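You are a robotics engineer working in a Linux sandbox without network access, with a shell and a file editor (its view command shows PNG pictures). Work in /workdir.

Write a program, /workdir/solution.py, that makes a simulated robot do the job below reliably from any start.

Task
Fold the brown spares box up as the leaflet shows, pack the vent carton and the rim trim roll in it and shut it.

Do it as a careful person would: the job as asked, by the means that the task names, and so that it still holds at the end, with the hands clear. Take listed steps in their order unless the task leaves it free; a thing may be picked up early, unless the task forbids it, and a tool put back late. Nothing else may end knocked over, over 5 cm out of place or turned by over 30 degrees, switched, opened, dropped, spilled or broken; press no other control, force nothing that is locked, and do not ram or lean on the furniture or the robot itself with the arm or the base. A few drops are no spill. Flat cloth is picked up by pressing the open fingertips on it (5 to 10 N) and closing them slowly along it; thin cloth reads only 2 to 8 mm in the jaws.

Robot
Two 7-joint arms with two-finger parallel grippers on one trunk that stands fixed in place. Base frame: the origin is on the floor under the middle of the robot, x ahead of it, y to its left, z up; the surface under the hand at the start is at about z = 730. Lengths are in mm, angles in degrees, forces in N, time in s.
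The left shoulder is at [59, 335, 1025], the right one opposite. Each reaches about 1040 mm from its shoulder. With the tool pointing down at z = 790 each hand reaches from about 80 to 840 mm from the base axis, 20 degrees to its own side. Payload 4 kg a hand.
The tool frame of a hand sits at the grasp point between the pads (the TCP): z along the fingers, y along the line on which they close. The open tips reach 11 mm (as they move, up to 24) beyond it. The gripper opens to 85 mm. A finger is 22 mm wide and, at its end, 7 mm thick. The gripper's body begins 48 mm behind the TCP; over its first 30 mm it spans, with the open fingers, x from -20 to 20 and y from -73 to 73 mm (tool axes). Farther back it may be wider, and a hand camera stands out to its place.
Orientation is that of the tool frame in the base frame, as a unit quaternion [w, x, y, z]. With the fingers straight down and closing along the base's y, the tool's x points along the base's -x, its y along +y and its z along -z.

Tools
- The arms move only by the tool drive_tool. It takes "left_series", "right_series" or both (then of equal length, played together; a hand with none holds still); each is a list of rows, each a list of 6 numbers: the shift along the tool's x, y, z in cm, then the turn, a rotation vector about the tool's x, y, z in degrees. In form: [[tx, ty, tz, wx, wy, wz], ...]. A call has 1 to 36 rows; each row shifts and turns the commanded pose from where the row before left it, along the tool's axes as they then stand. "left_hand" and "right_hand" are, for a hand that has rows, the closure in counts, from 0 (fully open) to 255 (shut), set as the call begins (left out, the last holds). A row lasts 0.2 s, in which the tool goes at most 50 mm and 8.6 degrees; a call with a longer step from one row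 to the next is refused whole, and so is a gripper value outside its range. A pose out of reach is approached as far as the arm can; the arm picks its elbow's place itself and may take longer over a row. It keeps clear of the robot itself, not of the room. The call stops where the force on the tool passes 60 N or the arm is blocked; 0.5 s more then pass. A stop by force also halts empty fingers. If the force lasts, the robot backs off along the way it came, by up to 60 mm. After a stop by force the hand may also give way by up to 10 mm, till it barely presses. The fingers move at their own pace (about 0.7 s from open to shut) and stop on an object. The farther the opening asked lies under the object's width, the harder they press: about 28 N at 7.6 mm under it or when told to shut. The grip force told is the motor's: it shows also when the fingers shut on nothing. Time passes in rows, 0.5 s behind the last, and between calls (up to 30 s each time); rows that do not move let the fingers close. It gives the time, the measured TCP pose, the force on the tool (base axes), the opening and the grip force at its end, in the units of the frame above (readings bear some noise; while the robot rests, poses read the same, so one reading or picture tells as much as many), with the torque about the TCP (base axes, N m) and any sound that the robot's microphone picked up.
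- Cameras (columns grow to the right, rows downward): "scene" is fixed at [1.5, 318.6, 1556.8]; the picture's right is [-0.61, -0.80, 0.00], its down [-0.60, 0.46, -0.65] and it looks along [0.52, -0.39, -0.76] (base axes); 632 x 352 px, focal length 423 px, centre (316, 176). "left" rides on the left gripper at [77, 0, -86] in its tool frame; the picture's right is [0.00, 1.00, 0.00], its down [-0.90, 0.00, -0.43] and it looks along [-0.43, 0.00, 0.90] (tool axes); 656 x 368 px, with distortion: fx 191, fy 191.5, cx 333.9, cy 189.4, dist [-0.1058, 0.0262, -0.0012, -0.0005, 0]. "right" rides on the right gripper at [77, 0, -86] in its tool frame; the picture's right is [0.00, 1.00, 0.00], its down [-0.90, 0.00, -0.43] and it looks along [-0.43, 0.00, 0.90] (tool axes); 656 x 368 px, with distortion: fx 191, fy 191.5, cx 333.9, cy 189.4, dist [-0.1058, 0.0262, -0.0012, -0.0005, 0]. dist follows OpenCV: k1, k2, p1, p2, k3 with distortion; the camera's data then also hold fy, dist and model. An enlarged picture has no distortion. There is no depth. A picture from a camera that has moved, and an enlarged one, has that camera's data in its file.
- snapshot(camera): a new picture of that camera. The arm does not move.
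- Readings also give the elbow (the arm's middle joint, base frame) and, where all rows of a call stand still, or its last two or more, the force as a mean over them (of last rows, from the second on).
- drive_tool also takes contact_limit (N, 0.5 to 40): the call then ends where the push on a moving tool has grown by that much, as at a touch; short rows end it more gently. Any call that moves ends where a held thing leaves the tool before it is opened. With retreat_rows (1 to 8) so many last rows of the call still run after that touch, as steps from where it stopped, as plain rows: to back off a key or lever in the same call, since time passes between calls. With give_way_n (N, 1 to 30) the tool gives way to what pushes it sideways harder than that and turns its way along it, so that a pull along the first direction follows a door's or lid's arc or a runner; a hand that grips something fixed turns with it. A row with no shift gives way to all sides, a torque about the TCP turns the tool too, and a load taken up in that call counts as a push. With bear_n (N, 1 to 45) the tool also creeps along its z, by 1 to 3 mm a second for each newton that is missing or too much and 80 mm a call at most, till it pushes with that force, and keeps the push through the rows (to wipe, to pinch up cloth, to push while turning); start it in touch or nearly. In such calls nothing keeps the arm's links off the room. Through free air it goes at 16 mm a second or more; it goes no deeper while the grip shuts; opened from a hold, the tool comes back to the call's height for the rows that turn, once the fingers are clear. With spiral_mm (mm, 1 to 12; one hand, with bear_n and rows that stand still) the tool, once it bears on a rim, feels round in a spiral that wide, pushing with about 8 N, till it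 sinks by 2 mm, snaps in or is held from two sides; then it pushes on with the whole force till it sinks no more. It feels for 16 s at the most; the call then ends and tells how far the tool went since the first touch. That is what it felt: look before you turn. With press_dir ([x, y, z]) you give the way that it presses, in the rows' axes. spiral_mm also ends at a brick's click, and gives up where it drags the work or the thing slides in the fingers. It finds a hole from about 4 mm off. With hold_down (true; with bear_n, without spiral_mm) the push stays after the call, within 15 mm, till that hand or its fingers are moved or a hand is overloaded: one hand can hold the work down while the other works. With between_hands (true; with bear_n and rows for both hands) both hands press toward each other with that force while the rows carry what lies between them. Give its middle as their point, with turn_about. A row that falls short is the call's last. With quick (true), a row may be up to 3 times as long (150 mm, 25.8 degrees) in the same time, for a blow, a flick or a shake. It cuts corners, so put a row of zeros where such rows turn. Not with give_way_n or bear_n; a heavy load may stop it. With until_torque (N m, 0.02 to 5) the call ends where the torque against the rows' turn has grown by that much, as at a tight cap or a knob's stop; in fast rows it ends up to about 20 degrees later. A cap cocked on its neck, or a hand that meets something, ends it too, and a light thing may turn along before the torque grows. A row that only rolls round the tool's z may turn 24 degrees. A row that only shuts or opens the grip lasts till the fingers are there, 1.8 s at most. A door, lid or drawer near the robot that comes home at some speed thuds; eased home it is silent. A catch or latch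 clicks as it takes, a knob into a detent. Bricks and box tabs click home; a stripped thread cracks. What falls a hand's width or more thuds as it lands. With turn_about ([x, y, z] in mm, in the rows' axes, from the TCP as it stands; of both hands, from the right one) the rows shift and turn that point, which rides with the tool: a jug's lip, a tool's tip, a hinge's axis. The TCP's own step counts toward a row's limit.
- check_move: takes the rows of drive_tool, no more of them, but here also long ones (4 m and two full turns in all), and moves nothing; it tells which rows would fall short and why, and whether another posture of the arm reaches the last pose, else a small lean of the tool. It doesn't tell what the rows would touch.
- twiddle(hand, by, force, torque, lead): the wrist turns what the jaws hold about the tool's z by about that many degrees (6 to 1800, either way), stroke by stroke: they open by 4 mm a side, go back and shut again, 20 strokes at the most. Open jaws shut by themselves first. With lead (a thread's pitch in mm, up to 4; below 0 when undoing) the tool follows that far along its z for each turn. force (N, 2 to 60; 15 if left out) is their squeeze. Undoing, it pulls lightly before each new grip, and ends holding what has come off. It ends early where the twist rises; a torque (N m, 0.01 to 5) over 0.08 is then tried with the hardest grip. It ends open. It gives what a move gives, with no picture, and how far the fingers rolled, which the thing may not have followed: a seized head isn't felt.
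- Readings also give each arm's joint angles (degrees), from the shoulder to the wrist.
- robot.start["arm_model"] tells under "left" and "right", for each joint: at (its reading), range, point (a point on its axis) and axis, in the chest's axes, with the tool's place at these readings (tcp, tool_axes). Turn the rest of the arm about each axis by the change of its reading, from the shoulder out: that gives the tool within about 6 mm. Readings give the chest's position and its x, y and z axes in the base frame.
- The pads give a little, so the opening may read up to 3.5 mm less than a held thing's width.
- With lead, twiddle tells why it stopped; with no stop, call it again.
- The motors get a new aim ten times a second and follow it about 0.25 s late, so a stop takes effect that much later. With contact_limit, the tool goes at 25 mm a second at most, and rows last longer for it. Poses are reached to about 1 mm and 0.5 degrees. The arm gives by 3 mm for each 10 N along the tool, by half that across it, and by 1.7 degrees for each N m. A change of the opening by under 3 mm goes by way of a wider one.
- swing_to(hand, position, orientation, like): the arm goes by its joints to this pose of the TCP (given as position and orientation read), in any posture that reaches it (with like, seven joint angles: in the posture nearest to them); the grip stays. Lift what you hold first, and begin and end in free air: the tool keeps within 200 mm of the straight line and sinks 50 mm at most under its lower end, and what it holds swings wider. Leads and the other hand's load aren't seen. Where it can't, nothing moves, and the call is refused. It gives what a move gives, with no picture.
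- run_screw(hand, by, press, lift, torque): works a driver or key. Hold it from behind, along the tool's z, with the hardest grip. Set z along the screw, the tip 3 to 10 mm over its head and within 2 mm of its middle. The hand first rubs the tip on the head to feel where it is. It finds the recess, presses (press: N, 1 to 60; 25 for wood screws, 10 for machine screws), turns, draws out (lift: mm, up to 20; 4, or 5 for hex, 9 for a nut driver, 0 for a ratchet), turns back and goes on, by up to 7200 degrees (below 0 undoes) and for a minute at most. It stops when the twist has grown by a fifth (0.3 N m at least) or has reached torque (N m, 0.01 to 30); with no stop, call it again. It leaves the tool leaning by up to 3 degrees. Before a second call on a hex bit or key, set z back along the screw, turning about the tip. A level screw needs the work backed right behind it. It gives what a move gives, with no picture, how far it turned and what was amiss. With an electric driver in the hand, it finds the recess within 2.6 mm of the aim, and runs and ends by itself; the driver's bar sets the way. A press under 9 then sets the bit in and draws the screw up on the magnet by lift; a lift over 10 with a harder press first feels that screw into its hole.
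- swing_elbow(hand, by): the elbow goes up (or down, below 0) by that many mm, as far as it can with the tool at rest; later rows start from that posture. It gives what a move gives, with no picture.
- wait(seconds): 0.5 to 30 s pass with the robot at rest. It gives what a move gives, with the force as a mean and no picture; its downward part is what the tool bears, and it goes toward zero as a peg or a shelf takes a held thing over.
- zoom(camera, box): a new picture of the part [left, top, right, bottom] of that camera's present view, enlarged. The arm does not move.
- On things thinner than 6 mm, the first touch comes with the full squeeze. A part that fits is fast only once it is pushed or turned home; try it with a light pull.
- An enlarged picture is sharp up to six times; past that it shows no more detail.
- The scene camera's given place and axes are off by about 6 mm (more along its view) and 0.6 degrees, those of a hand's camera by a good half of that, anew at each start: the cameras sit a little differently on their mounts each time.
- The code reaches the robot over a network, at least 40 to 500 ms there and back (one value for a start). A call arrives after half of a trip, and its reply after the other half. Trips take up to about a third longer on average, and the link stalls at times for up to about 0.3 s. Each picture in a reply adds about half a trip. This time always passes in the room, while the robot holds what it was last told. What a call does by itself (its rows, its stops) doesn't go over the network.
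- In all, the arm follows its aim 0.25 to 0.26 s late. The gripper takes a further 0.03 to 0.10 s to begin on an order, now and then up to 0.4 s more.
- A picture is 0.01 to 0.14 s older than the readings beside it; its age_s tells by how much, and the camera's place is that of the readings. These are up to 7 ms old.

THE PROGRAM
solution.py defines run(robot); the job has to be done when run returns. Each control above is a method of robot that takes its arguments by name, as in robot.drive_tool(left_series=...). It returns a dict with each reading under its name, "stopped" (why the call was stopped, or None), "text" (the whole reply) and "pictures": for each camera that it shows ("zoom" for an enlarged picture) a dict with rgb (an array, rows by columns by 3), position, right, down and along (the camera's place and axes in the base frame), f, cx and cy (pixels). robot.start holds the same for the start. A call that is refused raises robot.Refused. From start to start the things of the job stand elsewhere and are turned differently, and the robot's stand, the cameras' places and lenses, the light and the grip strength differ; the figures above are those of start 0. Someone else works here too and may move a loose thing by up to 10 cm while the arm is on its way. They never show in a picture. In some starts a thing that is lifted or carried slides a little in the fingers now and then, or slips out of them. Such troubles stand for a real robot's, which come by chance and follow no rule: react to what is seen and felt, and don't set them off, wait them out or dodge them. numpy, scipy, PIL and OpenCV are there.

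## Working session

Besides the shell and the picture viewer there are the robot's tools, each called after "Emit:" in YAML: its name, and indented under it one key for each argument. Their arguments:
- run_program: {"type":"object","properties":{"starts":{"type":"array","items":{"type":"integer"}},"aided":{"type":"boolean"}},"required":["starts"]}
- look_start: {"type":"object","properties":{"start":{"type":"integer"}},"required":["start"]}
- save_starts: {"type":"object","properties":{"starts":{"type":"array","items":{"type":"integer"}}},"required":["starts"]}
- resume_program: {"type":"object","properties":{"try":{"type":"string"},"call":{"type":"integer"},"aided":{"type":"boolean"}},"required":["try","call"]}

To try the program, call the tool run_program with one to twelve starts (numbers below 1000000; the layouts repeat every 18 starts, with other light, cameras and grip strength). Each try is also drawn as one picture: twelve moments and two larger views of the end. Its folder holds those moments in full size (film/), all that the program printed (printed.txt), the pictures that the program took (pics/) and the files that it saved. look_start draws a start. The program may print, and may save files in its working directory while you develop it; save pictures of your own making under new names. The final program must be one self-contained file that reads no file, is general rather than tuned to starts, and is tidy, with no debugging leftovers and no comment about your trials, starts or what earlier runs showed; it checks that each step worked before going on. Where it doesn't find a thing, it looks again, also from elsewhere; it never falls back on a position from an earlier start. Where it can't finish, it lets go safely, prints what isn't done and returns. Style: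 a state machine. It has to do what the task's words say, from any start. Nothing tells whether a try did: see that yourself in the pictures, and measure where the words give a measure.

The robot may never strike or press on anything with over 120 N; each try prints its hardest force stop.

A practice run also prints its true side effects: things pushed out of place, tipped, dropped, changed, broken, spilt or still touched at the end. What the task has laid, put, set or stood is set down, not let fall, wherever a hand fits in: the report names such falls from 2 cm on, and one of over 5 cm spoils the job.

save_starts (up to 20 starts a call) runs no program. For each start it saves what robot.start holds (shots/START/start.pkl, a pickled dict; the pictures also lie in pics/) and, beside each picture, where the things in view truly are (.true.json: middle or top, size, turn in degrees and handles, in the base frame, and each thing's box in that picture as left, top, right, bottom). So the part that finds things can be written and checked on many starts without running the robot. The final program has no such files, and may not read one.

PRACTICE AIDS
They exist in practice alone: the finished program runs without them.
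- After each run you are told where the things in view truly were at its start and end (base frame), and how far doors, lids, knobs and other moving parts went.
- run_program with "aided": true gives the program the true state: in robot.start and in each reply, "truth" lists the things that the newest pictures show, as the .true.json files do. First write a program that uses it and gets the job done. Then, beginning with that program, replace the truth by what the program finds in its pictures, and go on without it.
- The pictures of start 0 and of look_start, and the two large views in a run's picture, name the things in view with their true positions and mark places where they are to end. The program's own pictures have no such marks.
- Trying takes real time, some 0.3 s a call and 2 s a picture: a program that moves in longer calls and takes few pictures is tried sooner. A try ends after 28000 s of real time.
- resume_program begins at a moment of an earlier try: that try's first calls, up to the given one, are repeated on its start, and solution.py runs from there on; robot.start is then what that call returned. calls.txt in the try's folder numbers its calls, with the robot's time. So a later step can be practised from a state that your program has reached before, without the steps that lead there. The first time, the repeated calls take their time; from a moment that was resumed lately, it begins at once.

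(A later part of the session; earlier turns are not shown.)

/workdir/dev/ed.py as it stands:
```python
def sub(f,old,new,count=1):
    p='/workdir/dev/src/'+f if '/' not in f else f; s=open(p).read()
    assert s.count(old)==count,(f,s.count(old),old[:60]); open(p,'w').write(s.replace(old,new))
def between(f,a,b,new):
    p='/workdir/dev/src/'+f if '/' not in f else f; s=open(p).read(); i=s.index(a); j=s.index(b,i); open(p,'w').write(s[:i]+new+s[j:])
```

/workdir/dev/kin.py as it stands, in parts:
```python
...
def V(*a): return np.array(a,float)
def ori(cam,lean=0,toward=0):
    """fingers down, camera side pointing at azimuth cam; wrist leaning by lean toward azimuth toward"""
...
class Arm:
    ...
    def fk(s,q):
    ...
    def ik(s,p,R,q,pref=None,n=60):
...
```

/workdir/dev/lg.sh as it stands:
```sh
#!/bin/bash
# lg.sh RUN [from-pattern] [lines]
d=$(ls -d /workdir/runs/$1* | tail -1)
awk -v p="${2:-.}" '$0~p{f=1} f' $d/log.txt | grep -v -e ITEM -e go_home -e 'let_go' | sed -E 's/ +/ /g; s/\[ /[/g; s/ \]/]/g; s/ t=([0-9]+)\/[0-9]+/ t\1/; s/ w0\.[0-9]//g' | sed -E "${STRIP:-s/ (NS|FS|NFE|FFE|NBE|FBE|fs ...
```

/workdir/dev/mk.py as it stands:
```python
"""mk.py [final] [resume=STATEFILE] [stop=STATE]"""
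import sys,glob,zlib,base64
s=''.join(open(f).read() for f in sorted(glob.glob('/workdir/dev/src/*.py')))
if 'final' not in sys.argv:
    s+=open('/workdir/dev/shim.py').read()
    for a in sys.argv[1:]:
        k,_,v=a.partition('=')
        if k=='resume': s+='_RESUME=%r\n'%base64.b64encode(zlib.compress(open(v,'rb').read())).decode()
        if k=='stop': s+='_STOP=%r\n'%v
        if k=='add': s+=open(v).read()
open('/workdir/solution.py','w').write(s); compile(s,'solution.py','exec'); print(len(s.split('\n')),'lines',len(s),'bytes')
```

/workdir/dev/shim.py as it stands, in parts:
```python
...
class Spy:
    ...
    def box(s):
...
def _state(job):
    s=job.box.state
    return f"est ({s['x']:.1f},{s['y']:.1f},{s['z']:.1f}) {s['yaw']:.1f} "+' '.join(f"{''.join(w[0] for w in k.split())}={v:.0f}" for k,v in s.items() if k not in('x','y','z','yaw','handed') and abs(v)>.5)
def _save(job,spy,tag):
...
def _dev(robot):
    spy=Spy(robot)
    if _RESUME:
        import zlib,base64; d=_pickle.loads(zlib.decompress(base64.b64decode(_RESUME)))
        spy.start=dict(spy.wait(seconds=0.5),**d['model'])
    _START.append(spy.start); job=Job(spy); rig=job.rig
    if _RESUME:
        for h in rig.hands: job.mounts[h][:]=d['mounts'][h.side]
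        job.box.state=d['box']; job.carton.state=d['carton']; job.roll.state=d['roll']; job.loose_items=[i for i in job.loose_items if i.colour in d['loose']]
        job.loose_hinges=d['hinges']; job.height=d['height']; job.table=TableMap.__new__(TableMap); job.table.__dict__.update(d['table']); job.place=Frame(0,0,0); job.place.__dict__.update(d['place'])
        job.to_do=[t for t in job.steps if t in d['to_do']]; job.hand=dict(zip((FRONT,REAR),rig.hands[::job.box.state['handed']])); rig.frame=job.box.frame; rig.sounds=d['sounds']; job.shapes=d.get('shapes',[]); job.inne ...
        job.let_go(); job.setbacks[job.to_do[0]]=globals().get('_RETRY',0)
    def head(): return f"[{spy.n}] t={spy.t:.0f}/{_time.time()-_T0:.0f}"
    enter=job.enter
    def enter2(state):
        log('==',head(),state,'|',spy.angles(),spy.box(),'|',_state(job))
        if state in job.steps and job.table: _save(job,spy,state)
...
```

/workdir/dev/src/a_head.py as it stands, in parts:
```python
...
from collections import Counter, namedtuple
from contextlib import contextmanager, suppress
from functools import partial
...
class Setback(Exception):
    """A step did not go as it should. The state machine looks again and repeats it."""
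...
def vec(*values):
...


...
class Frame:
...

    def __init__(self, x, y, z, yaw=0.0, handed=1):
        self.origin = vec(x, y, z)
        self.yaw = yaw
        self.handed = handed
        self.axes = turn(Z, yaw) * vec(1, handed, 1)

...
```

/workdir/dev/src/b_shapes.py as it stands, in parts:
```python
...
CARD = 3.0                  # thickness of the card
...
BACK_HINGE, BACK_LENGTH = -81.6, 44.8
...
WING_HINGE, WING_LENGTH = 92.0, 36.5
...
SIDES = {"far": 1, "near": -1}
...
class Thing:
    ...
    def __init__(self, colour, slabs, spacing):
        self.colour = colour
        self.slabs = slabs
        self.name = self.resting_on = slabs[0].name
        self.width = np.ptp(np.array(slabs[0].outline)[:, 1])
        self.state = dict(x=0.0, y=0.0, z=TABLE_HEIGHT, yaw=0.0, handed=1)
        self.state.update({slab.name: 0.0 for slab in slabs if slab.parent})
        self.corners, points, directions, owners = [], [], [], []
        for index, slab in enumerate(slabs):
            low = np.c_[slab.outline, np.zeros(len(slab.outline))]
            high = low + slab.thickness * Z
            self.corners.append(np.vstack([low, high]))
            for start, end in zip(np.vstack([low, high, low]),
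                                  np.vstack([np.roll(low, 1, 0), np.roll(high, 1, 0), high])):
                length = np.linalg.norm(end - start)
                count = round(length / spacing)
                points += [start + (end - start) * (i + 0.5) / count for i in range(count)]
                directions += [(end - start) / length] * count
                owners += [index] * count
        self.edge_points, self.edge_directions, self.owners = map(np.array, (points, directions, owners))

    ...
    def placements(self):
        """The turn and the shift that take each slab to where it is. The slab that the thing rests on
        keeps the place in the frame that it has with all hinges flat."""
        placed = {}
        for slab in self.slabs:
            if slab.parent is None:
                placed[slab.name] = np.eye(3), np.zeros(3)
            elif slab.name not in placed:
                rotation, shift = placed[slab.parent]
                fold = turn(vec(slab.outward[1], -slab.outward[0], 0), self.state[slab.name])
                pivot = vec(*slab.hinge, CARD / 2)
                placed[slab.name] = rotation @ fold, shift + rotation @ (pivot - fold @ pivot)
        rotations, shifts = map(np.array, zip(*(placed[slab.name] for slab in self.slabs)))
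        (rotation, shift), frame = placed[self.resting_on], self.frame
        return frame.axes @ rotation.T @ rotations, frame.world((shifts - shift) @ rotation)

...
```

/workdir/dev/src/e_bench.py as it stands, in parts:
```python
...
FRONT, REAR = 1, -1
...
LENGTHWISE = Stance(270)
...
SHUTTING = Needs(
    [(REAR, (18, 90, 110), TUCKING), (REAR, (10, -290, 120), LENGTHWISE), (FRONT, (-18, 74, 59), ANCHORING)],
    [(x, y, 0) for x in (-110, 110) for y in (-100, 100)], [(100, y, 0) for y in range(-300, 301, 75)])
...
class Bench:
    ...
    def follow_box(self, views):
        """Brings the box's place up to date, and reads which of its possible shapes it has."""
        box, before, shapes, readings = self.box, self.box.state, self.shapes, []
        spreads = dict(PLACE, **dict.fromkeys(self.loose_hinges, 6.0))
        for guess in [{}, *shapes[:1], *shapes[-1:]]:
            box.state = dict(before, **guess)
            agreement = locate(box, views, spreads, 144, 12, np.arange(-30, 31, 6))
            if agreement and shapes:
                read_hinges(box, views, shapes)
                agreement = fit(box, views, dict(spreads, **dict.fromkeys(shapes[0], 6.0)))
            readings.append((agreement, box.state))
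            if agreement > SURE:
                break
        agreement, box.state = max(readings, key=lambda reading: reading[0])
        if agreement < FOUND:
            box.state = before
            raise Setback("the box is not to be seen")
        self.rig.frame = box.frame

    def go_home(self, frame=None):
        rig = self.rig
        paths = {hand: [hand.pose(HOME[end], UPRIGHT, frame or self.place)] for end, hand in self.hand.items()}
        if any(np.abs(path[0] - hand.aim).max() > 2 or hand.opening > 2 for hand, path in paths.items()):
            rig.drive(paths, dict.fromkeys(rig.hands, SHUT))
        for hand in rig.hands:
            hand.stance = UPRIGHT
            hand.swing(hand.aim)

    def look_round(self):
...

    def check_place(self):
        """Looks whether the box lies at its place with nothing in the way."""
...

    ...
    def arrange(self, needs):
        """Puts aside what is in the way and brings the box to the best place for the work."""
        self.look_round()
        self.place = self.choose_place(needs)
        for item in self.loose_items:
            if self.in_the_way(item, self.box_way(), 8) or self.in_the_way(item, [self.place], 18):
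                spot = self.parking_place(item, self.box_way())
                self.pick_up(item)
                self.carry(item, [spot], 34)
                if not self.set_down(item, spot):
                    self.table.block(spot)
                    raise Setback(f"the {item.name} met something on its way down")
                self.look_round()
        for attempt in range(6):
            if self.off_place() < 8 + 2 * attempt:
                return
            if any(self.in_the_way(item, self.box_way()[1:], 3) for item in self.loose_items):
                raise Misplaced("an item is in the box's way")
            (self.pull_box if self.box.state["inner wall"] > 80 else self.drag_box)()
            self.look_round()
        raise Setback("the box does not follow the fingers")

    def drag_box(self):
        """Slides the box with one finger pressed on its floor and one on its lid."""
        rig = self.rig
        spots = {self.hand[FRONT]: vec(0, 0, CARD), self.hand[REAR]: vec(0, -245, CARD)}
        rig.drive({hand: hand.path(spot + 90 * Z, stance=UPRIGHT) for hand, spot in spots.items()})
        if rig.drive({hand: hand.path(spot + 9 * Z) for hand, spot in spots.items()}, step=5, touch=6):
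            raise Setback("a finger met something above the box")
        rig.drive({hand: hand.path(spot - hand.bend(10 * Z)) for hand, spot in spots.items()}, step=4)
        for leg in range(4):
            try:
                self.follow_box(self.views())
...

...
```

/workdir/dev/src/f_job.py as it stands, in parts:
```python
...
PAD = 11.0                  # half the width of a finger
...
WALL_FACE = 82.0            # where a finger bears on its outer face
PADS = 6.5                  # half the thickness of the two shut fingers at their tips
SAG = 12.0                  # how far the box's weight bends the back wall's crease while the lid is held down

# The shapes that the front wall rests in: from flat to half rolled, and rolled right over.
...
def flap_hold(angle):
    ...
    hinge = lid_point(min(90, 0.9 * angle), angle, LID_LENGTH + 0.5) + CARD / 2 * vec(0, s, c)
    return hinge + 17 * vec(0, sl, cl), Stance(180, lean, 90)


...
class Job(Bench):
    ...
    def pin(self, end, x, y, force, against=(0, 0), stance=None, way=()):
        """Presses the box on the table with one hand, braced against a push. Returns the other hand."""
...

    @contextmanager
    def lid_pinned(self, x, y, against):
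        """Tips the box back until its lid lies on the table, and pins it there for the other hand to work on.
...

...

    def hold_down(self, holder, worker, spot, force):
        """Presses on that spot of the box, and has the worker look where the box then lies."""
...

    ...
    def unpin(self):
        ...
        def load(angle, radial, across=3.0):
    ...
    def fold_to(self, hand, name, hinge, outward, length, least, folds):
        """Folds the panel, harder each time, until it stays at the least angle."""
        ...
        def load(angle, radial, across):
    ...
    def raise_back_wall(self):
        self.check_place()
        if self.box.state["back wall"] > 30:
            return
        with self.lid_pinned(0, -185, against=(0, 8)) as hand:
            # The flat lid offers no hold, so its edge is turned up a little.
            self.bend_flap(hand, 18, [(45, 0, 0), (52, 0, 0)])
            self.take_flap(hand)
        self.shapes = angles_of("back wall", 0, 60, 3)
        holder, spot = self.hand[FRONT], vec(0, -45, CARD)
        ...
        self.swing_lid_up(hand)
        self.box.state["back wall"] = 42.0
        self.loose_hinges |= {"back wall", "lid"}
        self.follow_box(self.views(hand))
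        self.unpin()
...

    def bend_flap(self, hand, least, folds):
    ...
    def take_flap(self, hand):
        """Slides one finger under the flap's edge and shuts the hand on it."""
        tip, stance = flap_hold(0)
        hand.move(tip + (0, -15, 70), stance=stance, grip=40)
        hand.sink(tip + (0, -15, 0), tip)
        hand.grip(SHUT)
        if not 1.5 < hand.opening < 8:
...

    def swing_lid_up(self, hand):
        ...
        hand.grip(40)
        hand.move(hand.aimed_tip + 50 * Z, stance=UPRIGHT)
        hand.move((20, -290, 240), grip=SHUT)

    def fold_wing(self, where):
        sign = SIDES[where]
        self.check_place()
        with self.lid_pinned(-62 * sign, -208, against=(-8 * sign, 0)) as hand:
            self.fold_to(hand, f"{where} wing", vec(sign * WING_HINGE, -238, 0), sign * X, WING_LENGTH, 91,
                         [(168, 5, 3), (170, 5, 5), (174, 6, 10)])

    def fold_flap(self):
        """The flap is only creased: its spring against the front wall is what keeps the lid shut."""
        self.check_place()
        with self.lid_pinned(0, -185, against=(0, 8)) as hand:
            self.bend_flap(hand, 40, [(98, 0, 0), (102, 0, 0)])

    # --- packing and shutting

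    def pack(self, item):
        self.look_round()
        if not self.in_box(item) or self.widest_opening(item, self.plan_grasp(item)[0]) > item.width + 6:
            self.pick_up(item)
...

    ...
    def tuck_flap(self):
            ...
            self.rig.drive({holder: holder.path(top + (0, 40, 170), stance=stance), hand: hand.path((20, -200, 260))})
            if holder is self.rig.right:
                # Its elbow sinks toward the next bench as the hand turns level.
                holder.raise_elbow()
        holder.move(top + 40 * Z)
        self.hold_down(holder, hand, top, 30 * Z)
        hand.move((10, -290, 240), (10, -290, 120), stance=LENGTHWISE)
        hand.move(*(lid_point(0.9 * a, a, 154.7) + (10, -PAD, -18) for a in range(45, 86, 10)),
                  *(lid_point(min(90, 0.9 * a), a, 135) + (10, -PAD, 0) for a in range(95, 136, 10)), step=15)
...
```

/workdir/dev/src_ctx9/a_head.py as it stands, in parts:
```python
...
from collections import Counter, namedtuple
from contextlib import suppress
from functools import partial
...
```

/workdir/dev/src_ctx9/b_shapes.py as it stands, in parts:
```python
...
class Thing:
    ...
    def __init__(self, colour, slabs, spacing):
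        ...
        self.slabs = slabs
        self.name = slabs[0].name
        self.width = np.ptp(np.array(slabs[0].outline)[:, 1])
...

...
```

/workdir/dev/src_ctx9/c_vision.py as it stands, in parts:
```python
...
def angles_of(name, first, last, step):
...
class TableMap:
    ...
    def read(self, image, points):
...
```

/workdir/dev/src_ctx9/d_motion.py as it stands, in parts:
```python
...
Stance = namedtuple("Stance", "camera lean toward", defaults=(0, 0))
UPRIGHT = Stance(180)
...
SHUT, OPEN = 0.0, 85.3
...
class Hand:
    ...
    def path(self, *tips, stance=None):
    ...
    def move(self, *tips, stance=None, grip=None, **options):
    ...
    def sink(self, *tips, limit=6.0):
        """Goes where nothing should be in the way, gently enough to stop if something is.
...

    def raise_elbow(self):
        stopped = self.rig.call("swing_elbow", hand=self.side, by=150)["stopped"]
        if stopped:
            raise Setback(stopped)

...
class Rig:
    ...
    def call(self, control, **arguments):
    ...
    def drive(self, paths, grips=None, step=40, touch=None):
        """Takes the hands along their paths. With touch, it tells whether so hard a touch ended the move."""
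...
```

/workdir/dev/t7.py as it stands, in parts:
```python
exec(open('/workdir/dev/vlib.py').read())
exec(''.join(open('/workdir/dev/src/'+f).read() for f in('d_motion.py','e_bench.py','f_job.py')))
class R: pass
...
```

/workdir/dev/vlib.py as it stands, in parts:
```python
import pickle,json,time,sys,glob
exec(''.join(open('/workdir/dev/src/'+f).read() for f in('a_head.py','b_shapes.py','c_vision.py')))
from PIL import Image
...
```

View /workdir/runs/063_start61/film.png

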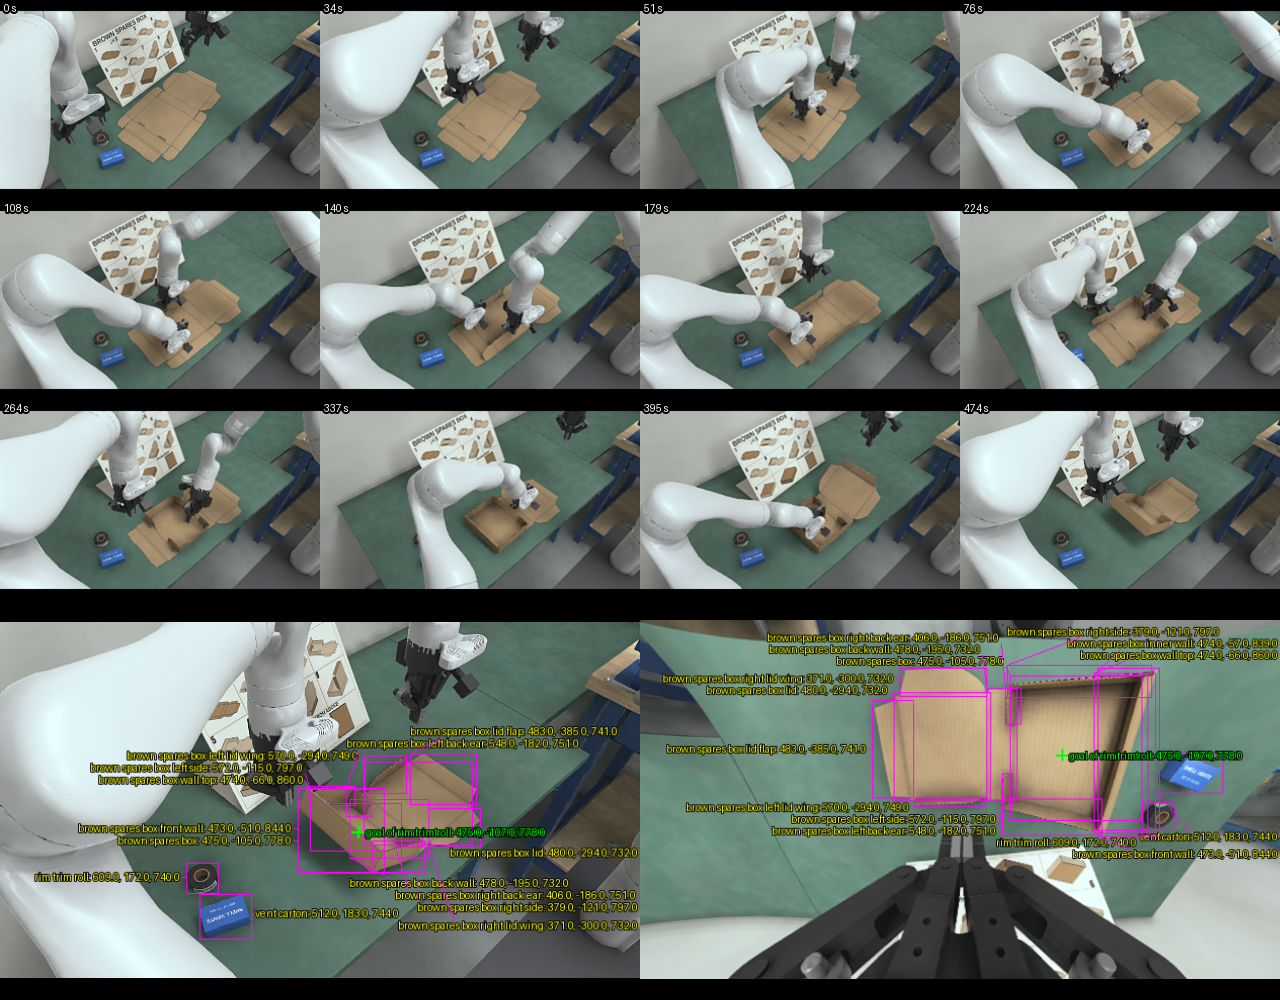

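```bash
cd /workdir; python3 - <<'E'
exec(open('/workdir/dev/ed.py').read())
sub('a_head.py','from contextlib import contextmanager, suppress','from contextlib import suppress')
sub('b_shapes.py','self.name = self.resting_on = slabs[0].name','self.name = slabs[0].name')
sub('b_shapes.py','yaw=0.0, handed=1)\n        self.state.update','yaw=0.0, handed=1, base=self.name)\n        self.state.update')
sub('b_shapes.py','''The slab that the thing rests on
        keeps the place in the frame that it has with all hinges flat."""''','''The base, which the thing rests on,
        has that place in the frame which it has with all hinges flat."""''')
sub('b_shapes.py','placed[self.resting_on], self.frame','placed[self.state["base"]], self.frame')
sub('d_motion.py','''    def raise_elbow(self):
        stopped = self.rig.call("swing_elbow", hand=self.side, by=150)["stopped"]
''','''    def raise_elbow(self):
        """As the right hand leans outward, its elbow sinks toward the next bench."""
        stopped = self.side == "right" and self.rig.call("swing_elbow", hand=self.side, by=150)["stopped"]
''')
sub('f_job.py','''            if holder is self.rig.right:
                # Its elbow sinks toward the next bench as the hand turns level.
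                holder.raise_elbow()
''','''            holder.raise_elbow()
''')
between('f_job.py','    @contextmanager','    def hold_down(','''    def pin_lid(self, x, y, against):
        """Tips the box back until its lid lies on the table, and pins it there. Returns the other hand."""
        way = self.tipping_way(x, y)
        self.box.state.update(self.tipped_onto("lid"))
        return self.pin(FRONT, x, y, 38, against, way=way)

''')
sub('f_job.py','''SAG = 12.0                  # how far the box's weight bends the back wall's crease while the lid is held down
''','')
between('f_job.py','        with self.lid_pinned(0, -185, against=(0, 8)) as hand:\n            # The flat','        self.shapes = angles_of("back wall", 0, 60, 3)','''        hand = self.pin_lid(0, -185, against=(0, 8))
        # The flat lid offers no hold, so its edge is turned up a little.
        self.bend_flap(hand, 18, [(45, 0, 0), (52, 0, 0)])
        self.take_flap(hand)
        self.unpin()
        self.box.state.update(self.tipped_onto("floor"))
''')
sub('f_job.py','''        if self.box.state["back wall"] > 30:
            return
''','''        if self.box.state["back wall"] > 30:
            return
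''')
sub('f_job.py','''        self.box.state["back wall"] = 42.0
        self.loose_hinges |= {"back wall", "lid"}
''','''        self.box.state.update({"back wall": 42.0, "flap": 32.0})
        self.loose_hinges |= {"back wall", "lid"}
''')
sub('f_job.py','''        hand.move(tip + (0, -15, 70), stance=stance, grip=40)
''','''        hand.move(tip + (0, -15, 70), stance=stance, grip=40)
        hand.raise_elbow()
''')
between('f_job.py','    def fold_wing(self','    # --- packing and shutting','''    def fold_wing(self, where):
        sign = SIDES[where]
        self.check_place()
        hand = self.pin_lid(-62 * sign, -208, against=(-8 * sign, 0))
        self.fold_to(hand, f"{where} wing", vec(sign * WING_HINGE, -238, 0), sign * X, WING_LENGTH, 91,
                     [(168, 5, 3), (170, 5, 5), (174, 6, 10)])
        self.unpin()

    def fold_flap(self):
        """The flap is only creased: its spring against the front wall is what keeps the lid shut."""
        self.check_place()
        hand = self.pin_lid(0, -185, against=(0, 8))
        self.bend_flap(hand, 44, [(98, 0, 0), (102, 0, 0)])
        self.unpin()

''')
sub('f_job.py','''    def pack(self, item):
        self.look_round()
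''','''    def pack(self, item):
        self.set_on_floor()
''')
sub('e_bench.py','''        for guess in [{}, *shapes[:1], *shapes[-1:]]:
''','''        guesses = [{}, *shapes[:1], *shapes[-1:]]
        if before["back wall"] > 15 and len(self.loose_items) == 2:
            # Empty and with its lid half open, the box lies on its lid as readily as on its floor.
            guesses.insert(1, self.tipped_onto("lid" if before["base"] == "floor" else "floor"))
        for guess in guesses:
''')
sub('e_bench.py','''    def go_home(self''','''    def tipped_onto(self, base):
        """What changes when the box comes to rest on that panel: its weight bends the back wall's crease."""
        sag = {"floor": 1.0, "lid": 0.85}
        return {"base": base, "back wall": self.box.state["back wall"] * sag[base] / sag[self.box.state["base"]]}

    def go_home(self''')
sub('e_bench.py','''to the best place for the work."""
        self.look_round()
''','''to the best place for the work."""
        self.set_on_floor()
''')
sub('e_bench.py','''    def drag_box(self):''','''    def tipping_way(self, x, y):
        """The arc along which a finger on that spot of the floor or the lid tips the box onto that panel."""
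        arm = y - BACK_HINGE
        return [vec(x, BACK_HINGE + arm * c, CARD + abs(arm) * s)
                for c, s in map(cos_sin, np.arange(self.box.state["back wall"] + 15, 4, -5))]

    def set_on_floor(self):
        """Looks round, and tips the box forward if it lies on its lid."""
        self.look_round()
        if self.box.state["base"] == "lid":
            hand, other, way = self.hand[FRONT], self.hand[REAR], self.tipping_way(0, 0)
            self.rig.drive({hand: hand.path(way[0] + 140 * Z, stance=LENGTHWISE), other: other.path((20, -300, 230))})
            hand.move(way[0])
            hand.sink(*way)
            self.box.state.update(self.tipped_onto("floor"))
            hand.move((0, 0, 150))
            self.look_round()
        if self.box.state["base"] == "lid":
            raise Setback("the box does not stand on its floor")

    def drag_box(self):''')
sub('/workdir/dev/shim.py',"if k not in('x','y','z','yaw','handed') and abs(v)>.5)","if k not in('x','y','z','yaw','handed','base') and abs(v)>.5)+(' ONLID' if s['base']=='lid' else '')")
sub('/workdir/dev/shim.py',"job.box.state=d['box']; job.carton.state=d['carton']; job.roll.state=d['roll'];","job.box.state.update(d['box']); job.carton.state.update(d['carton']); job.roll.state.update(d['roll']);")
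E
python3 dev/mk.py resume=runs/062_start61/state_182.pkl
```

```text
1798 lines 455873 bytes
```

Emit:
resume_program:
  try: "062_start61"
  call: 182
  aided: true

```text
start 61: the program ran to its end; ended at 667 s after 198 calls; force stops 0; side effects: none; picture: runs/064_start61/film.png
truly, at the start (base frame, mm): brown spares box middle [531.0, -73.0, 731.0], turned -168.0 degrees; vent carton middle [512.0, 183.0, 744.0], turned 72.0 degrees; brown spares box inside top [531.0, -75.0, 733.0], turned -168.0 degrees; rim trim roll middle [609.0, 172.0, 740.0], turned -107.0 degrees; brown spares box inner wall middle [500.0, 79.0, 731.0], turned to 0.0 degrees (shut 90.0, open 0.0); brown spares box back wall middle [552.0, -175.0, 731.0], turned to -0.0 degrees (shut 90.0, open 0.0); brown spares box wall top middle [505.0, 54.0, 731.0], turned to -0.0 degrees (shut 90.0, open 0.0); brown spares box right back ear middle [436.0, -199.0, 731.0], turned to 0.0 degrees (shut 90.0, open 0.0); brown spares box lid middle [572.0, -272.0, 731.0], turned to 0.0 degrees (shut 90.0, open 0.0); brown spares box right lid wing middle [466.0, -297.0, 731.0], turned to 0.0 degrees (shut 90.0, open 0.0); brown spares box front wall middle [510.0, 29.0, 731.0], turned to -0.0 degrees (shut 90.0, open 0.0); brown spares box right side middle [414.0, -97.0, 731.0], turned to 0.0 degrees (shut 90.0, open 0.0); brown spares box left front ear middle [626.0, 55.0, 731.0], turned to -0.0 degrees (shut 90.0, open 0.0); brown spares box left back ear middle [669.0, -151.0, 731.0], turned to 0.0 degrees (shut 90.0, open 0.0); brown spares box right front ear middle [393.0, 7.0, 731.0], turned to -0.0 degrees (shut 90.0, open 0.0); brown spares box left lid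 wing middle [680.0, -253.0, 731.0], turned to 0.0 degrees (shut 90.0, open 0.0)
truly, at the end (base frame, mm): brown spares box inside top [473.0, -94.0, 733.0], turned -178.0 degrees; brown spares box wall top middle [471.0, -14.0, 776.0], turned to 94.3 degrees (shut 90.0, open 0.0); brown spares box front wall middle [471.0, -11.0, 754.0], turned to 89.4 degrees (shut 90.0, open 0.0); brown spares box lid flap middle [471.0, -22.0, 755.0], turned to 85.7 degrees (shut 90.0, open 0.0); brown spares box inner wall middle [471.0, -18.0, 754.0], turned to 84.8 degrees (shut 90.0, open 0.0); brown spares box back wall middle [476.0, -175.0, 754.0], turned to 87.3 degrees (shut 90.0, open 0.0); brown spares box lid middle [474.0, -100.0, 775.0], turned to 93.8 degrees (shut 90.0, open 0.0); brown spares box left side middle [570.0, -90.0, 754.0], turned to 89.8 degrees (shut 90.0, open 0.0); brown spares box right lid wing middle [383.0, -100.0, 758.0], turned to 95.7 degrees (shut 90.0, open 0.0); brown spares box right side middle [377.0, -95.0, 754.0], turned to 89.8 degrees (shut 90.0, open 0.0); spares box leaflet middle [808.0, -180.0, 863.0], turned -84.0 degrees
truly, parts that move: brown spares box inner wall turns from 90 (shut) to 0 (open) degrees: 0 at the start, 0 to 84.8 on the way, 84.8 at the end; brown spares box back wall turns from 90 (shut) to 0 (open) degrees: -0 at the start, -0.1 to 90.6 on the way, 87.3 at the end; brown spares box wall top turns from 90 (shut) to 0 (open) degrees: -0 at the start, -0 to 94.6 on the way, 94.3 at the end; brown spares box right back ear turns from 90 (shut) to 0 (open) degrees: 0 at the start, 0 to 90.1 on the way, 89.4 at the end; brown spares box lid turns from 90 (shut) to 0 (open) degrees: 0 at the start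, -0.7 to 93.8 on the way, 93.8 at the end; brown spares box right lid wing turns from 90 (shut) to 0 (open) degrees: 0 at the start, 0 to 171.4 on the way, 95.7 at the end; brown spares box front wall turns from 90 (shut) to 0 (open) degrees: -0 at the start, -0 to 90.3 on the way, 89.4 at the end; brown spares box right side turns from 90 (shut) to 0 (open) degrees: 0 at the start, 0 to 89.8 on the way, 89.8 at the end
The box is packed and shut.
```

```bash
cd /workdir; W=170 dev/lg.sh 064_start61 'raise the back' 400 | sed -E 's/ (FW|WT|IW|fw|wt|iw)=-?[0-9]+\??//g' | grep -e '^==' -e LOOK -e set_on_floor -e ELBOW -e TEXT -e '!!' -e swing_lid | sed -E 's/ e\[[^]]*\]//g; s/,729.8//' | head -52
```

```text
== [5] t320 raise the back wall | box [475.0, -90.0, 732.0] -179.0 0 | est (475.5,-93.6) 0.4
 [10] t322 LOOK q=0.95 est (474.3,-90.5) 1.3 | box [475.0, -90.0, 732.0] -179.0 0 
 [14] t329 LOOK q=0.93 est (470.9,-89.4) 1.9 ONLID | box [475.0, -90.0, 732.0] -179.0 0 
 [27] t354 LOOK q=0.96 est (472.7,-90.9) 1.5 f=22 ONLID | box [475.0, -90.0, 732.0] -179.0 0 FL=24
 TEXT right hand out of reach, approached as far as the arm can: row 1
 ELBOW 31 [225.2 -701.7 1129.8]
 ELBOW 32 [227.8 -698.9 1125.3]
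 ELBOW 33 [226.9 -703.1 1127.7]
 ELBOW 34 [226.9 -703.1 1127.7]
 ELBOW 35 [226.9 -703.1 1127.7]
 ELBOW 36 [226.9 -703.1 1127.7]
 [37] t378 LOOK q=0.76 est (473.0,-91.5) 1.5 bw=1 f=22 | box [473.0, -91.0, 731.0] -178.0 0 FL=59
 [38] t383 swing_lid_up r [0.5 -46.2 213.6] F[-1. -0.6 2.9] w2.7 BW=89 LID=10 FL=26
 [40] t390 swing_lid_up r [1.1 -213.3 167.9] F[-4.6 -0.8 0.8] w2.7 BW=46 LID=2 FL=44
 [41] t393 swing_lid_up r [0.4 -212.8 168.2] F[-1. -0.1 0.1] w40.8 BW=44 FL=33
 [42] t394 swing_lid_up r [0.4 -211.9 217.8] F[0.3 -1.1 -0.7] w40.8 BW=41 FL=33
 [43] t395 swing_lid_up r [20.9 -289.7 240.6] F[-0.5 0.5 -0.3] BW=41 FL=33
 [44] t395 LOOK q=0.93 est (472.7,-91.7) 1.6 bw=40 l=1 f=32 | box [473.0, -91.0, 731.0] -178.0 0 BW=41 FL=33
== [45] t397 fold the far wing | BW=40 FL=33 box [473.0, -91.0, 731.0] -178.0 0 | est (472.7,-91.7) 1.6 bw=40 l=1 f=32
 [50] t401 LOOK q=0.95 est (472.6,-91.3) 1.6 bw=43 l=-3 f=34 | box [473.0, -91.0, 731.0] -178.0 0 
 [54] t409 LOOK q=0.94 est (471.9,-90.6) 1.5 bw=29 f=30 ONLID | box [473.0, -106.0, 778.0] -178.0 35 
 [65] t433 LOOK q=0.94 est (472.2,-91.2) 1.5 bw=28 l=1 f=30 ONLID | box [473.0, -106.0, 778.0] -178.0 35 BW=34 NW=1 FWg=9
== [66] t436 fold the near wing | BW=34 NW=1 FWg=99 FL=32 box [473.0, -106.0, 778.0] -178.0 34 | est (472.2,-91.2) 1.5 bw=28 l=1
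 [71] t440 LOOK q=0.94 est (473.2,-92.6) 1.5 bw=35 l=-1 f=34 ONLID | box [473.0, -106.0, 778.0] -178.0 34 
 [75] t448 LOOK q=0.90 est (472.7,-91.3) 1.4 bw=31 l=-1 f=31 ONLID | box [473.0, -106.0, 778.0] -178.0 35 
 [86] t472 LOOK q=0.91 est (471.9,-90.1) 1.8 bw=27 l=-1 f=28 nw=97 ONLID | box [473.0, -106.0, 778.0] -178.0 35 BW=34 NW=
== [87] t474 fold the flap | BW=34 NW=98 FWg=98 FL=32 box [473.0, -106.0, 778.0] -178.0 34 | est (471.9,-90.1) 1.8 bw=27 l=-1 f=
 [92] t479 LOOK q=0.95 est (473.1,-92.5) 1.7 bw=34 f=34 nw=97 ONLID | box [473.0, -106.0, 778.0] -178.0 34 
 [96] t486 LOOK q=0.93 est (472.3,-90.4) 1.7 bw=30 f=29 nw=97 ONLID | box [473.0, -106.0, 778.0] -178.0 35 
 [106] t507 LOOK q=1.00 est (470.5,-92.4) 2.1 bw=30 f=50 nw=98 ONLID | box [473.0, -107.0, 778.0] -178.0 35 BW=34 NW=98 F
== [107] t510 pack the vent carton | BW=34 NW=98 FWg=98 FL=53 box [473.0, -107.0, 778.0] -178.0 34 | est (470.5,-92.4) 2.1 bw=3
 [113] t521 LOOK q=0.95 est (473.0,-93.0) 1.7 bw=35 l=-1 f=53 nw=97 ONLID | box [473.0, -107.0, 778.0] -178.0 34 
 [114] t525 set_on_floor l [0.5 -29.6 205.3] F[-0.4 -1.1 0.7] r [19.8 -301.9 229.8] F[0.6 1. 1.4] BW=34 NW=98 FWg=98 
 [115] t527 set_on_floor l [-1.2 -29.9 66.8] F[0.5 -0.1 0.9] BW=34 NW=98 FWg=98 FL=53
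 [116] t531 set_on_floor l [0.9 -0.5 9.7] F[0.4 0.2 -0.2] BW=35 NW=98 FWg=98 FL=53
 [117] t533 set_on_floor l [-1. -0.5 148.3] F[-0.7 -0.5 0.2] BW=35 NW=98 FWg=98 FL=53
 [122] t538 LOOK q=0.93 est (472.8,-92.1) 1.8 bw=37 l=-2 f=55 nw=98 | box [473.0, -91.0, 731.0] -178.0 0 
 [134] t555 LOOK q=0.93 est (472.7,-91.2) 1.9 bw=37 l=-1 f=55 nw=99 | box [473.0, -91.0, 731.0] -178.0 0 
 TEXT stopped in row 2 (left hand): the force on the tool changed by as much as was asked; the commanded pose now lies on the row's line, as far along as the tool got
 [139] t562 LOOK q=0.99 est (472.1,-92.6) 2.1 bw=36 l=-1 f=54 nw=100 | box [473.0, -92.0, 731.0] -178.0 0 
== [139] t562 pack the rim trim roll | BW=35 NW=98 FWg=98 FL=53 box [473.0, -92.0, 731.0] -178.0 0 | est (472.1,-92.6) 2.1 bw=36
 [144] t566 LOOK q=0.95 est (473.2,-92.6) 1.8 bw=37 l=-2 f=55 nw=98 | box [473.0, -92.0, 731.0] -178.0 0 
 [156] t580 LOOK q=0.96 est (472.9,-91.8) 1.7 bw=36 f=54 nw=99 | box [473.0, -92.0, 731.0] -178.0 0 
 TEXT stopped in row 2 (left hand): the force on the tool changed by as much as was asked; the commanded pose now lies on the row's line, as far along as the tool got
 [161] t588 LOOK q=0.94 est (473.0,-92.7) 1.8 bw=37 l=-2 f=54 nw=99 | box [473.0, -92.0, 731.0] -178.0 0 
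== [161] t588 shut the lid | BW=35 NW=98 FWg=98 FL=53 box [473.0, -92.0, 731.0] -178.0 0 | est (473.0,-92.7) 1.8 bw=37 l=-2 f=54
 [166] t592 LOOK q=0.93 est (473.1,-92.6) 1.8 bw=37 l=-2 f=55 nw=98 | box [473.0, -92.0, 731.0] -178.0 0 BW=35 NW=98 FWg=
 [172] t603 LOOK q=0.94 est (473.0,-93.5) 1.9 bw=36 l=-1 f=56 nw=98 | box [473.0, -92.0, 731.0] -178.0 0 BW=35 NW=98 FWg=
 [189] t653 LOOK q=0.97 est (473.7,-92.0) 1.8 bw=85 l=88 f=86 nw=98 | box [473.0, -93.0, 731.0] -178.0 0 BW=86 LID=86 NW
 [195] t664 LOOK q=0.98 est (473.0,-92.4) 1.9 bw=86 l=93 f=87 nw=98 | box [473.0, -93.0, 731.0] -178.0 0 BW=87 LID=94 NW=
== END [198] t667 [] BW=87 LID=94 NW=96 FWg=96 FL=86 box [473.0, -93.0, 731.0] -178.0 0 | est (473.0,-92.4) 1.9 bw=86 l=93 f=87 
```

```bash
cd /workdir; python3 - <<'E'
import pickle,numpy as np
np.set_printoptions(precision=1,suppress=True,linewidth=160)
d=pickle.load(open('runs/062_start61/state_182.pkl','rb'))
m=d['model']['arm_model']['right']
for k in ('at','range','point','axis'): print(k,np.array(m[k]).tolist())
E
cat dev/kin.py | head -40; sed -n '210,216p' runs/064_start61/calls.txt | cut -c1-200; grep -h PLACE runs/058*/log.txt runs/062*/log.txt | awk '{print $2,$3,$4,$NF}' | sort | uniq -c | sort -k4,4 -k3,3n | awk '{printf "%s %s %s %s; ",$1,$2,$3,$5}'
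```

```text
at [-13.21, 29.26, -49.51, 77.52, 22.0, 83.02, 144.78]
range [[-175.0, 175.0], [-126.0, 126.0], [-175.0, 175.0], [2.0, 145.0], [-175.0, 175.0], [-117.0, 117.0], [-175.0, 175.0]]
point [[60.0, -330.0, -128.4], [58.8, -335.2, 0.0], [157.4, -364.9, 183.5], [254.4, -383.4, 369.4], [420.2, -259.2, 346.5], [506.0, -198.4, 333.6], [506.0, -198.2, 166.2]]
axis [[0.0, 0.0, 1.0], [0.2285, 0.9735, 0.0], [-0.4759, 0.1117, -0.8724], [-0.4975, 0.7838, 0.3717], [-0.811, -0.5723, 0.1214], [-0.5766, 0.817, 0.0], [-0.0001, 0.0, 1.0]]
import numpy as np,pickle
from scipy.spatial.transform import Rotation as Rot
np.set_printoptions(precision=0,suppress=True,linewidth=200)
X,Y,Z=np.eye(3)
def rot(axis,deg):
    a=np.array(axis,float); return Rot.from_rotvec(a/np.linalg.norm(a)*np.radians(deg)).as_matrix()
def V(*a): return np.array(a,float)
def ori(cam,lean=0,toward=0):
    """fingers down, camera side pointing at azimuth cam; wrist leaning by lean toward azimuth toward"""
    return rot(rot(Z,toward)@Y,lean)@rot(Z,cam)@np.diag([1.,-1,-1])
class Arm:
    def __init__(s,start,h):
        m=start['arm_model'][h]; C=np.array(start['chest axes']).T; o=np.array(start['chest position'])
        s.q0=np.array(m['at']); s.lim=np.array(m['range']); s.P=np.array(m['point'])@C.T+o; s.A=np.array(m['axis'])@C.T
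        s.A/=np.linalg.norm(s.A,axis=1)[:,None]
        s.p0=C@np.array(m['tcp'])+o; s.R0=C@np.array(m['tool_axes']).T; s.sg=1 if h=='left' else -1
    def fk(s,q):
        R=np.eye(3);t=np.zeros(3);P=[];A=[]
        Rs=Rot.from_rotvec(s.A*np.radians(q-s.q0)[:,None]).as_matrix()
        for i in range(7):
            P.append(R@s.P[i]+t);A.append(R@s.A[i])
            t=t+R@(s.P[i]-Rs[i]@s.P[i]);R=R@Rs[i]
        return R@s.p0+t,R@s.R0,np.array(P),np.array(A)
    def ik(s,p,R,q,pref=None,n=60):
        q=np.array(q,float)
        for it in range(n):
            p1,R1,P,A=s.fk(q)
            e=np.r_[(p-p1)/300,Rot.from_matrix(R@R1.T).as_rotvec()]
            J=np.vstack([np.cross(A,p1-P).T/300,A.T])
            Ji=J.T@np.linalg.inv(J@J.T+1e-4*np.eye(6))
            d=Ji@e
            if pref is not None and it<n-8:
                g=np.radians(pref-q)*np.array([1,1,1,1,1,1,0]); d+=0.5*(g-Ji@J@g)
            d*=min(1,0.4/(np.abs(d).max()+1e-9))
            q=np.clip(q+np.degrees(d),s.lim[:,0],s.lim[:,1])
            if pref is None and np.abs(e).max()<1e-4: break
        p1,R1,P,A=s.fk(q)
        return q,np.linalg.norm(p-p1)+300*np.linalg.norm(Rot.from_matrix(R@R1.T).as_rotvec()),P
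if __name__=='__main__':
    st=pickle.load(open('shots/0/start.pkl','rb'))
210 362.5 s drive_tool
211 363.7 s drive_tool
212 364.9 s swing_elbow
213 368.9 s drive_tool
214 370.4 s drive_tool
215 372.4 s drive_tool
216 373.8 s drive_tool
2 [ 480. 1; 4 [ 490. 1; 12 [ 430. -1; 1 [ 490. 1; 2 [ 520. 1; 1 [ 530. 1; 6 [ 410. -1; 1 [ 430. -1; 6 [ 440. -1; 1 [ 500. 1; 2 [ 440. -1; 3 [ 500. 1; 3 [ 430. -1; 2 [ 470. 1; 1 [ 460. 1; 2 [ 460. 1; 3 [ 430. 1; 3 [ 440. 1; 4 [ 450. 1; 2 [430. 0. 1; 1 [460. -80. -1; 2 [460. -10. 1; 2 [370. 60. 1; 1 [480. -90. 1; 2 [490. -90. 1; 2 [540. -80. 1; 1 [400. 30. 1; 1 [400. 50. 1; 1 [390. 70. 1; 2 [370. 70. 1; 1 [390. 80. 1; 1 [480. -90. 1; 1 [490. -90. 1; 1 [460. -80. -1; 1 [540. -80. 1; 1 [460. -10. 1; 1 [370. 60. 1; 1 [370. 70. 1; 1 [390. 80. 1; 1 [400. 80. 1; 
```

```bash
cd /workdir; grep -h PLACE runs/058*/log.txt runs/062*/log.txt | tr -d '[]' | awk '$5==1{print $3, $2}' | sort -n | uniq | tr '\n' ';'; echo; cat > dev/t15.py <<'E'
import sys; sys.path.insert(0,'/workdir/dev')
from kin import *
st=pickle.load(open('/workdir/shots/0/start.pkl','rb')); a=Arm(st,'right')
def fam(tip,R,q0):
    p=tip-24*R[:,2]; out=[]
    q,e,P=a.ik(p,R,q0,pref=np.array(q0,float))
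    for sg in (1,-1):
        qq=q.copy()
        for i in range(60):
            p1,R1,P,A=a.fk(qq); J=np.vstack([np.cross(A,p1-P).T/300,A.T]); n=np.linalg.svd(J)[2][-1]
            n=n*np.sign(n@last) if i else n*sg
            last=n; qq,e,P=a.ik(p,R,qq+4*n)
            if e>1 or np.any(np.abs(qq)>=np.abs(a.lim).max(1)-.5): break
            out.append((P[3].copy(),qq.copy()))
    return out
for by in (60,-90,-170):
  for lean in (0,15,30):
    o=fam(V(475,by-290,746),ori(180,lean,270),(-17,27,-60,67,23,99,143))
    if o: b=max(o,key=lambda t:t[0][2]); print(by,lean,'best elbow',b[0],b[1])
    else: print(by,lean,'none')
E
python3 dev/t15.py
```

```text
-190. 430.;-190. 440.;-190. 450.;-180. 460.;-170. 460.;-160. 470.;-140. 500.;-130. 500.;-110. 490.;-110. 520.;-110. 530.;-100. 480.;-100. 490.;-90. 480.;-90. 490.;-80. 540.;-10. 460.;0. 430.;30. 400.;50. 400.;60. 370.;70. 370.;70. 390.;80. 390.;80. 400.;
60 0 best elbow [ 319. -266. 1350.] [ 15.  39.   2. 110.  -3.  31. 169.]
60 15 best elbow [ 335. -411. 1333.] [-15.  43. -25. 112.   4.  27. 173.]
60 30 best elbow [ 325. -555. 1262.] [-39.  56. -46. 111.  16.  28. 173.]
-90 0 best elbow [ 317. -403. 1350.] [-15.  39. -11. 111.  14.  30. 174.]
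-90 15 best elbow [ 282. -559. 1299.] [-45.  50. -41. 107.  26.  38. 173.]
-90 30 best elbow [ 234. -675. 1191.] [-62.  68. -61. 101.  35.  50. 173.]
-170 0 best elbow [ 295. -488. 1336.] [-33.  43. -23. 108.  27.  35. 173.]
-170 15 best elbow [ 239. -631. 1258.] [-58.  57. -51. 101.  37.  49. 173.]
-170 30 none
```

```bash
cd /workdir; python3 - <<'E'
exec(open('/workdir/dev/ed.py').read())
sub('f_job.py','''    return hinge + 17 * vec(0, sl, cl), Stance(180, lean, 90)''','''    return hinge + 17 * vec(0, sl, cl), Stance(0, lean, 90)''')
sub('f_job.py','''        hand.move(hand.aimed_tip + 50 * Z, stance=UPRIGHT)
        hand.move((20, -290, 240), grip=SHUT)''','''        hand.move(hand.aimed_tip + 50 * Z, stance=Stance(0))
        hand.move((20, -290, 240), stance=UPRIGHT, grip=SHUT)''')
sub('f_job.py','''        self.box.state.update(self.tipped_onto("lid"))
''','''        self.box.state.update({"base": "lid", "back wall": min(self.box.state["back wall"], TIPPED)})
''')
sub('f_job.py','''        self.box.state.update(self.tipped_onto("floor"))
''','''        self.box.state["base"] = "floor"
''')
sub('f_job.py','''PADS = 6.5                  # half the thickness of the two shut fingers at their tips
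''','''PADS = 6.5                  # half the thickness of the two shut fingers at their tips
TIPPED = 35.0               # the back wall's angle once the box has lain on its lid
''')
sub('f_job.py','hand.move((10, -290, 240), (10, -290, 120), stance=LENGTHWISE)','hand.move((10, -290, 240), (10, -290, 100), stance=LENGTHWISE)')
sub('f_job.py','(10, -PAD, -18) for a in range(45, 86, 10))','(10, -PAD, -18) for a in range(35, 86, 10))')
sub('e_bench.py','(REAR, (10, -290, 120), LENGTHWISE)','(REAR, (10, -290, 100), LENGTHWISE)')
sub('e_bench.py','''self.tipped_onto("lid" if before["base"] == "floor" else "floor"))''','''{"base": "lid" if before["base"] == "floor" else "floor"})''')
between('e_bench.py','    def tipped_onto(','    def go_home(','')
sub('e_bench.py','''            self.box.state.update(self.tipped_onto("floor"))
''','''            self.box.state["base"] = "floor"
''')
E
for f in $(grep -l 'Slipped' runs/0[45]*/log.txt runs/06*/log.txt); do awk -v f=$(basename $(dirname $f)) '/^== /{st=$4" "$5" "$6" "$7; b=$0; sub(/.*box \[/,"",b); sub(/\].*/,"",b)} /pick_up|carry/{l=$0} /SETBACK.*Slipped/&&st~/pack|arrange/{s=l; sub(/ e\[.*/,"",s); print f, st, "box", b, "|", s; w=1} w&&/ITEM/&&((st~/roll/&&/black/)||(st!~/roll/&&/blue/)){print "      ", $0; w=0}' $f; done | sed -E 's/ +/ /g' | cut -c1-170; ls -d runs/05[2-9]* runs/06* | wc -l
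```

```text
056_start22 pack the vent carton box 460.0, -5.0, 731.0 | [286] t=508/882 carry l [414.4 51.3 61.8]
 [296] t=518/896 ITEM blue 0.6258992805755396 q=0.63 [403.1 126. 729.7] -128 [405.0, 126.0, 744.0] 52.0 0
056_start30 pack the rim trim box 528.0, -82.0, 731.0 | [307] t=598/1006 carry l [516.2 120.8 63.4]
 [344] t=646/1095 ITEM blue 1.0 q=1.00 [495.2 -85.9 732.8] -1 [495.0, -86.0, 747.0] 0.0 0
062_start66 pack the vent carton box 542.0, -82.0, 731.0 | [282] t=501/1056 carry l [404. 154.3 62.2]
 [292] t=510/1078 ITEM blue 0.9847328244274809 q=0.98 [403.2 156.4 729.8] 8 [403.0, 156.0, 744.0] 8.0 0
062_start75 pack the vent carton box 397.0, 52.0, 731.0 | [301] t=594/1254 carry l [361.9 58.8 62.7]
 [311] t=606/1278 ITEM blue 0.6197183098591549 q=0.62 [350. 157.5 729.8] 4 [350.0, 155.0, 744.0] -177.0 0
58
```

```bash
cd /workdir; for d in runs/058* runs/062*; do s=${d##*start}; echo -n "$((s%18)):$(grep -m1 PLACE $d/log.txt | tr -d '[]' | awk '{print $2 $3 $5}') "; done; echo; python3 dev/mk.py
```

```text
5:370.70.1 6:440.-130.-1 0:470.-160.1 1:490.-100.1 2:440.-190.1 3:390.80.1 4:460.-10.1 5:370.60.1 6:440.-130.-1 8:430.-190.1 9:430.-150.-1 17:460.-80.-1 7:480.-90.1 10:470.-160.1 11:520.-110.1 12:540.-80.1 13:450.-190.1 14:450.-190.1 15:460.-170.1 16:490.-90.1 1:490.-100.1 3:400.80.1 6:440.-130.-1 9:440.-140.-1 
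1793 lines 90558 bytes
```

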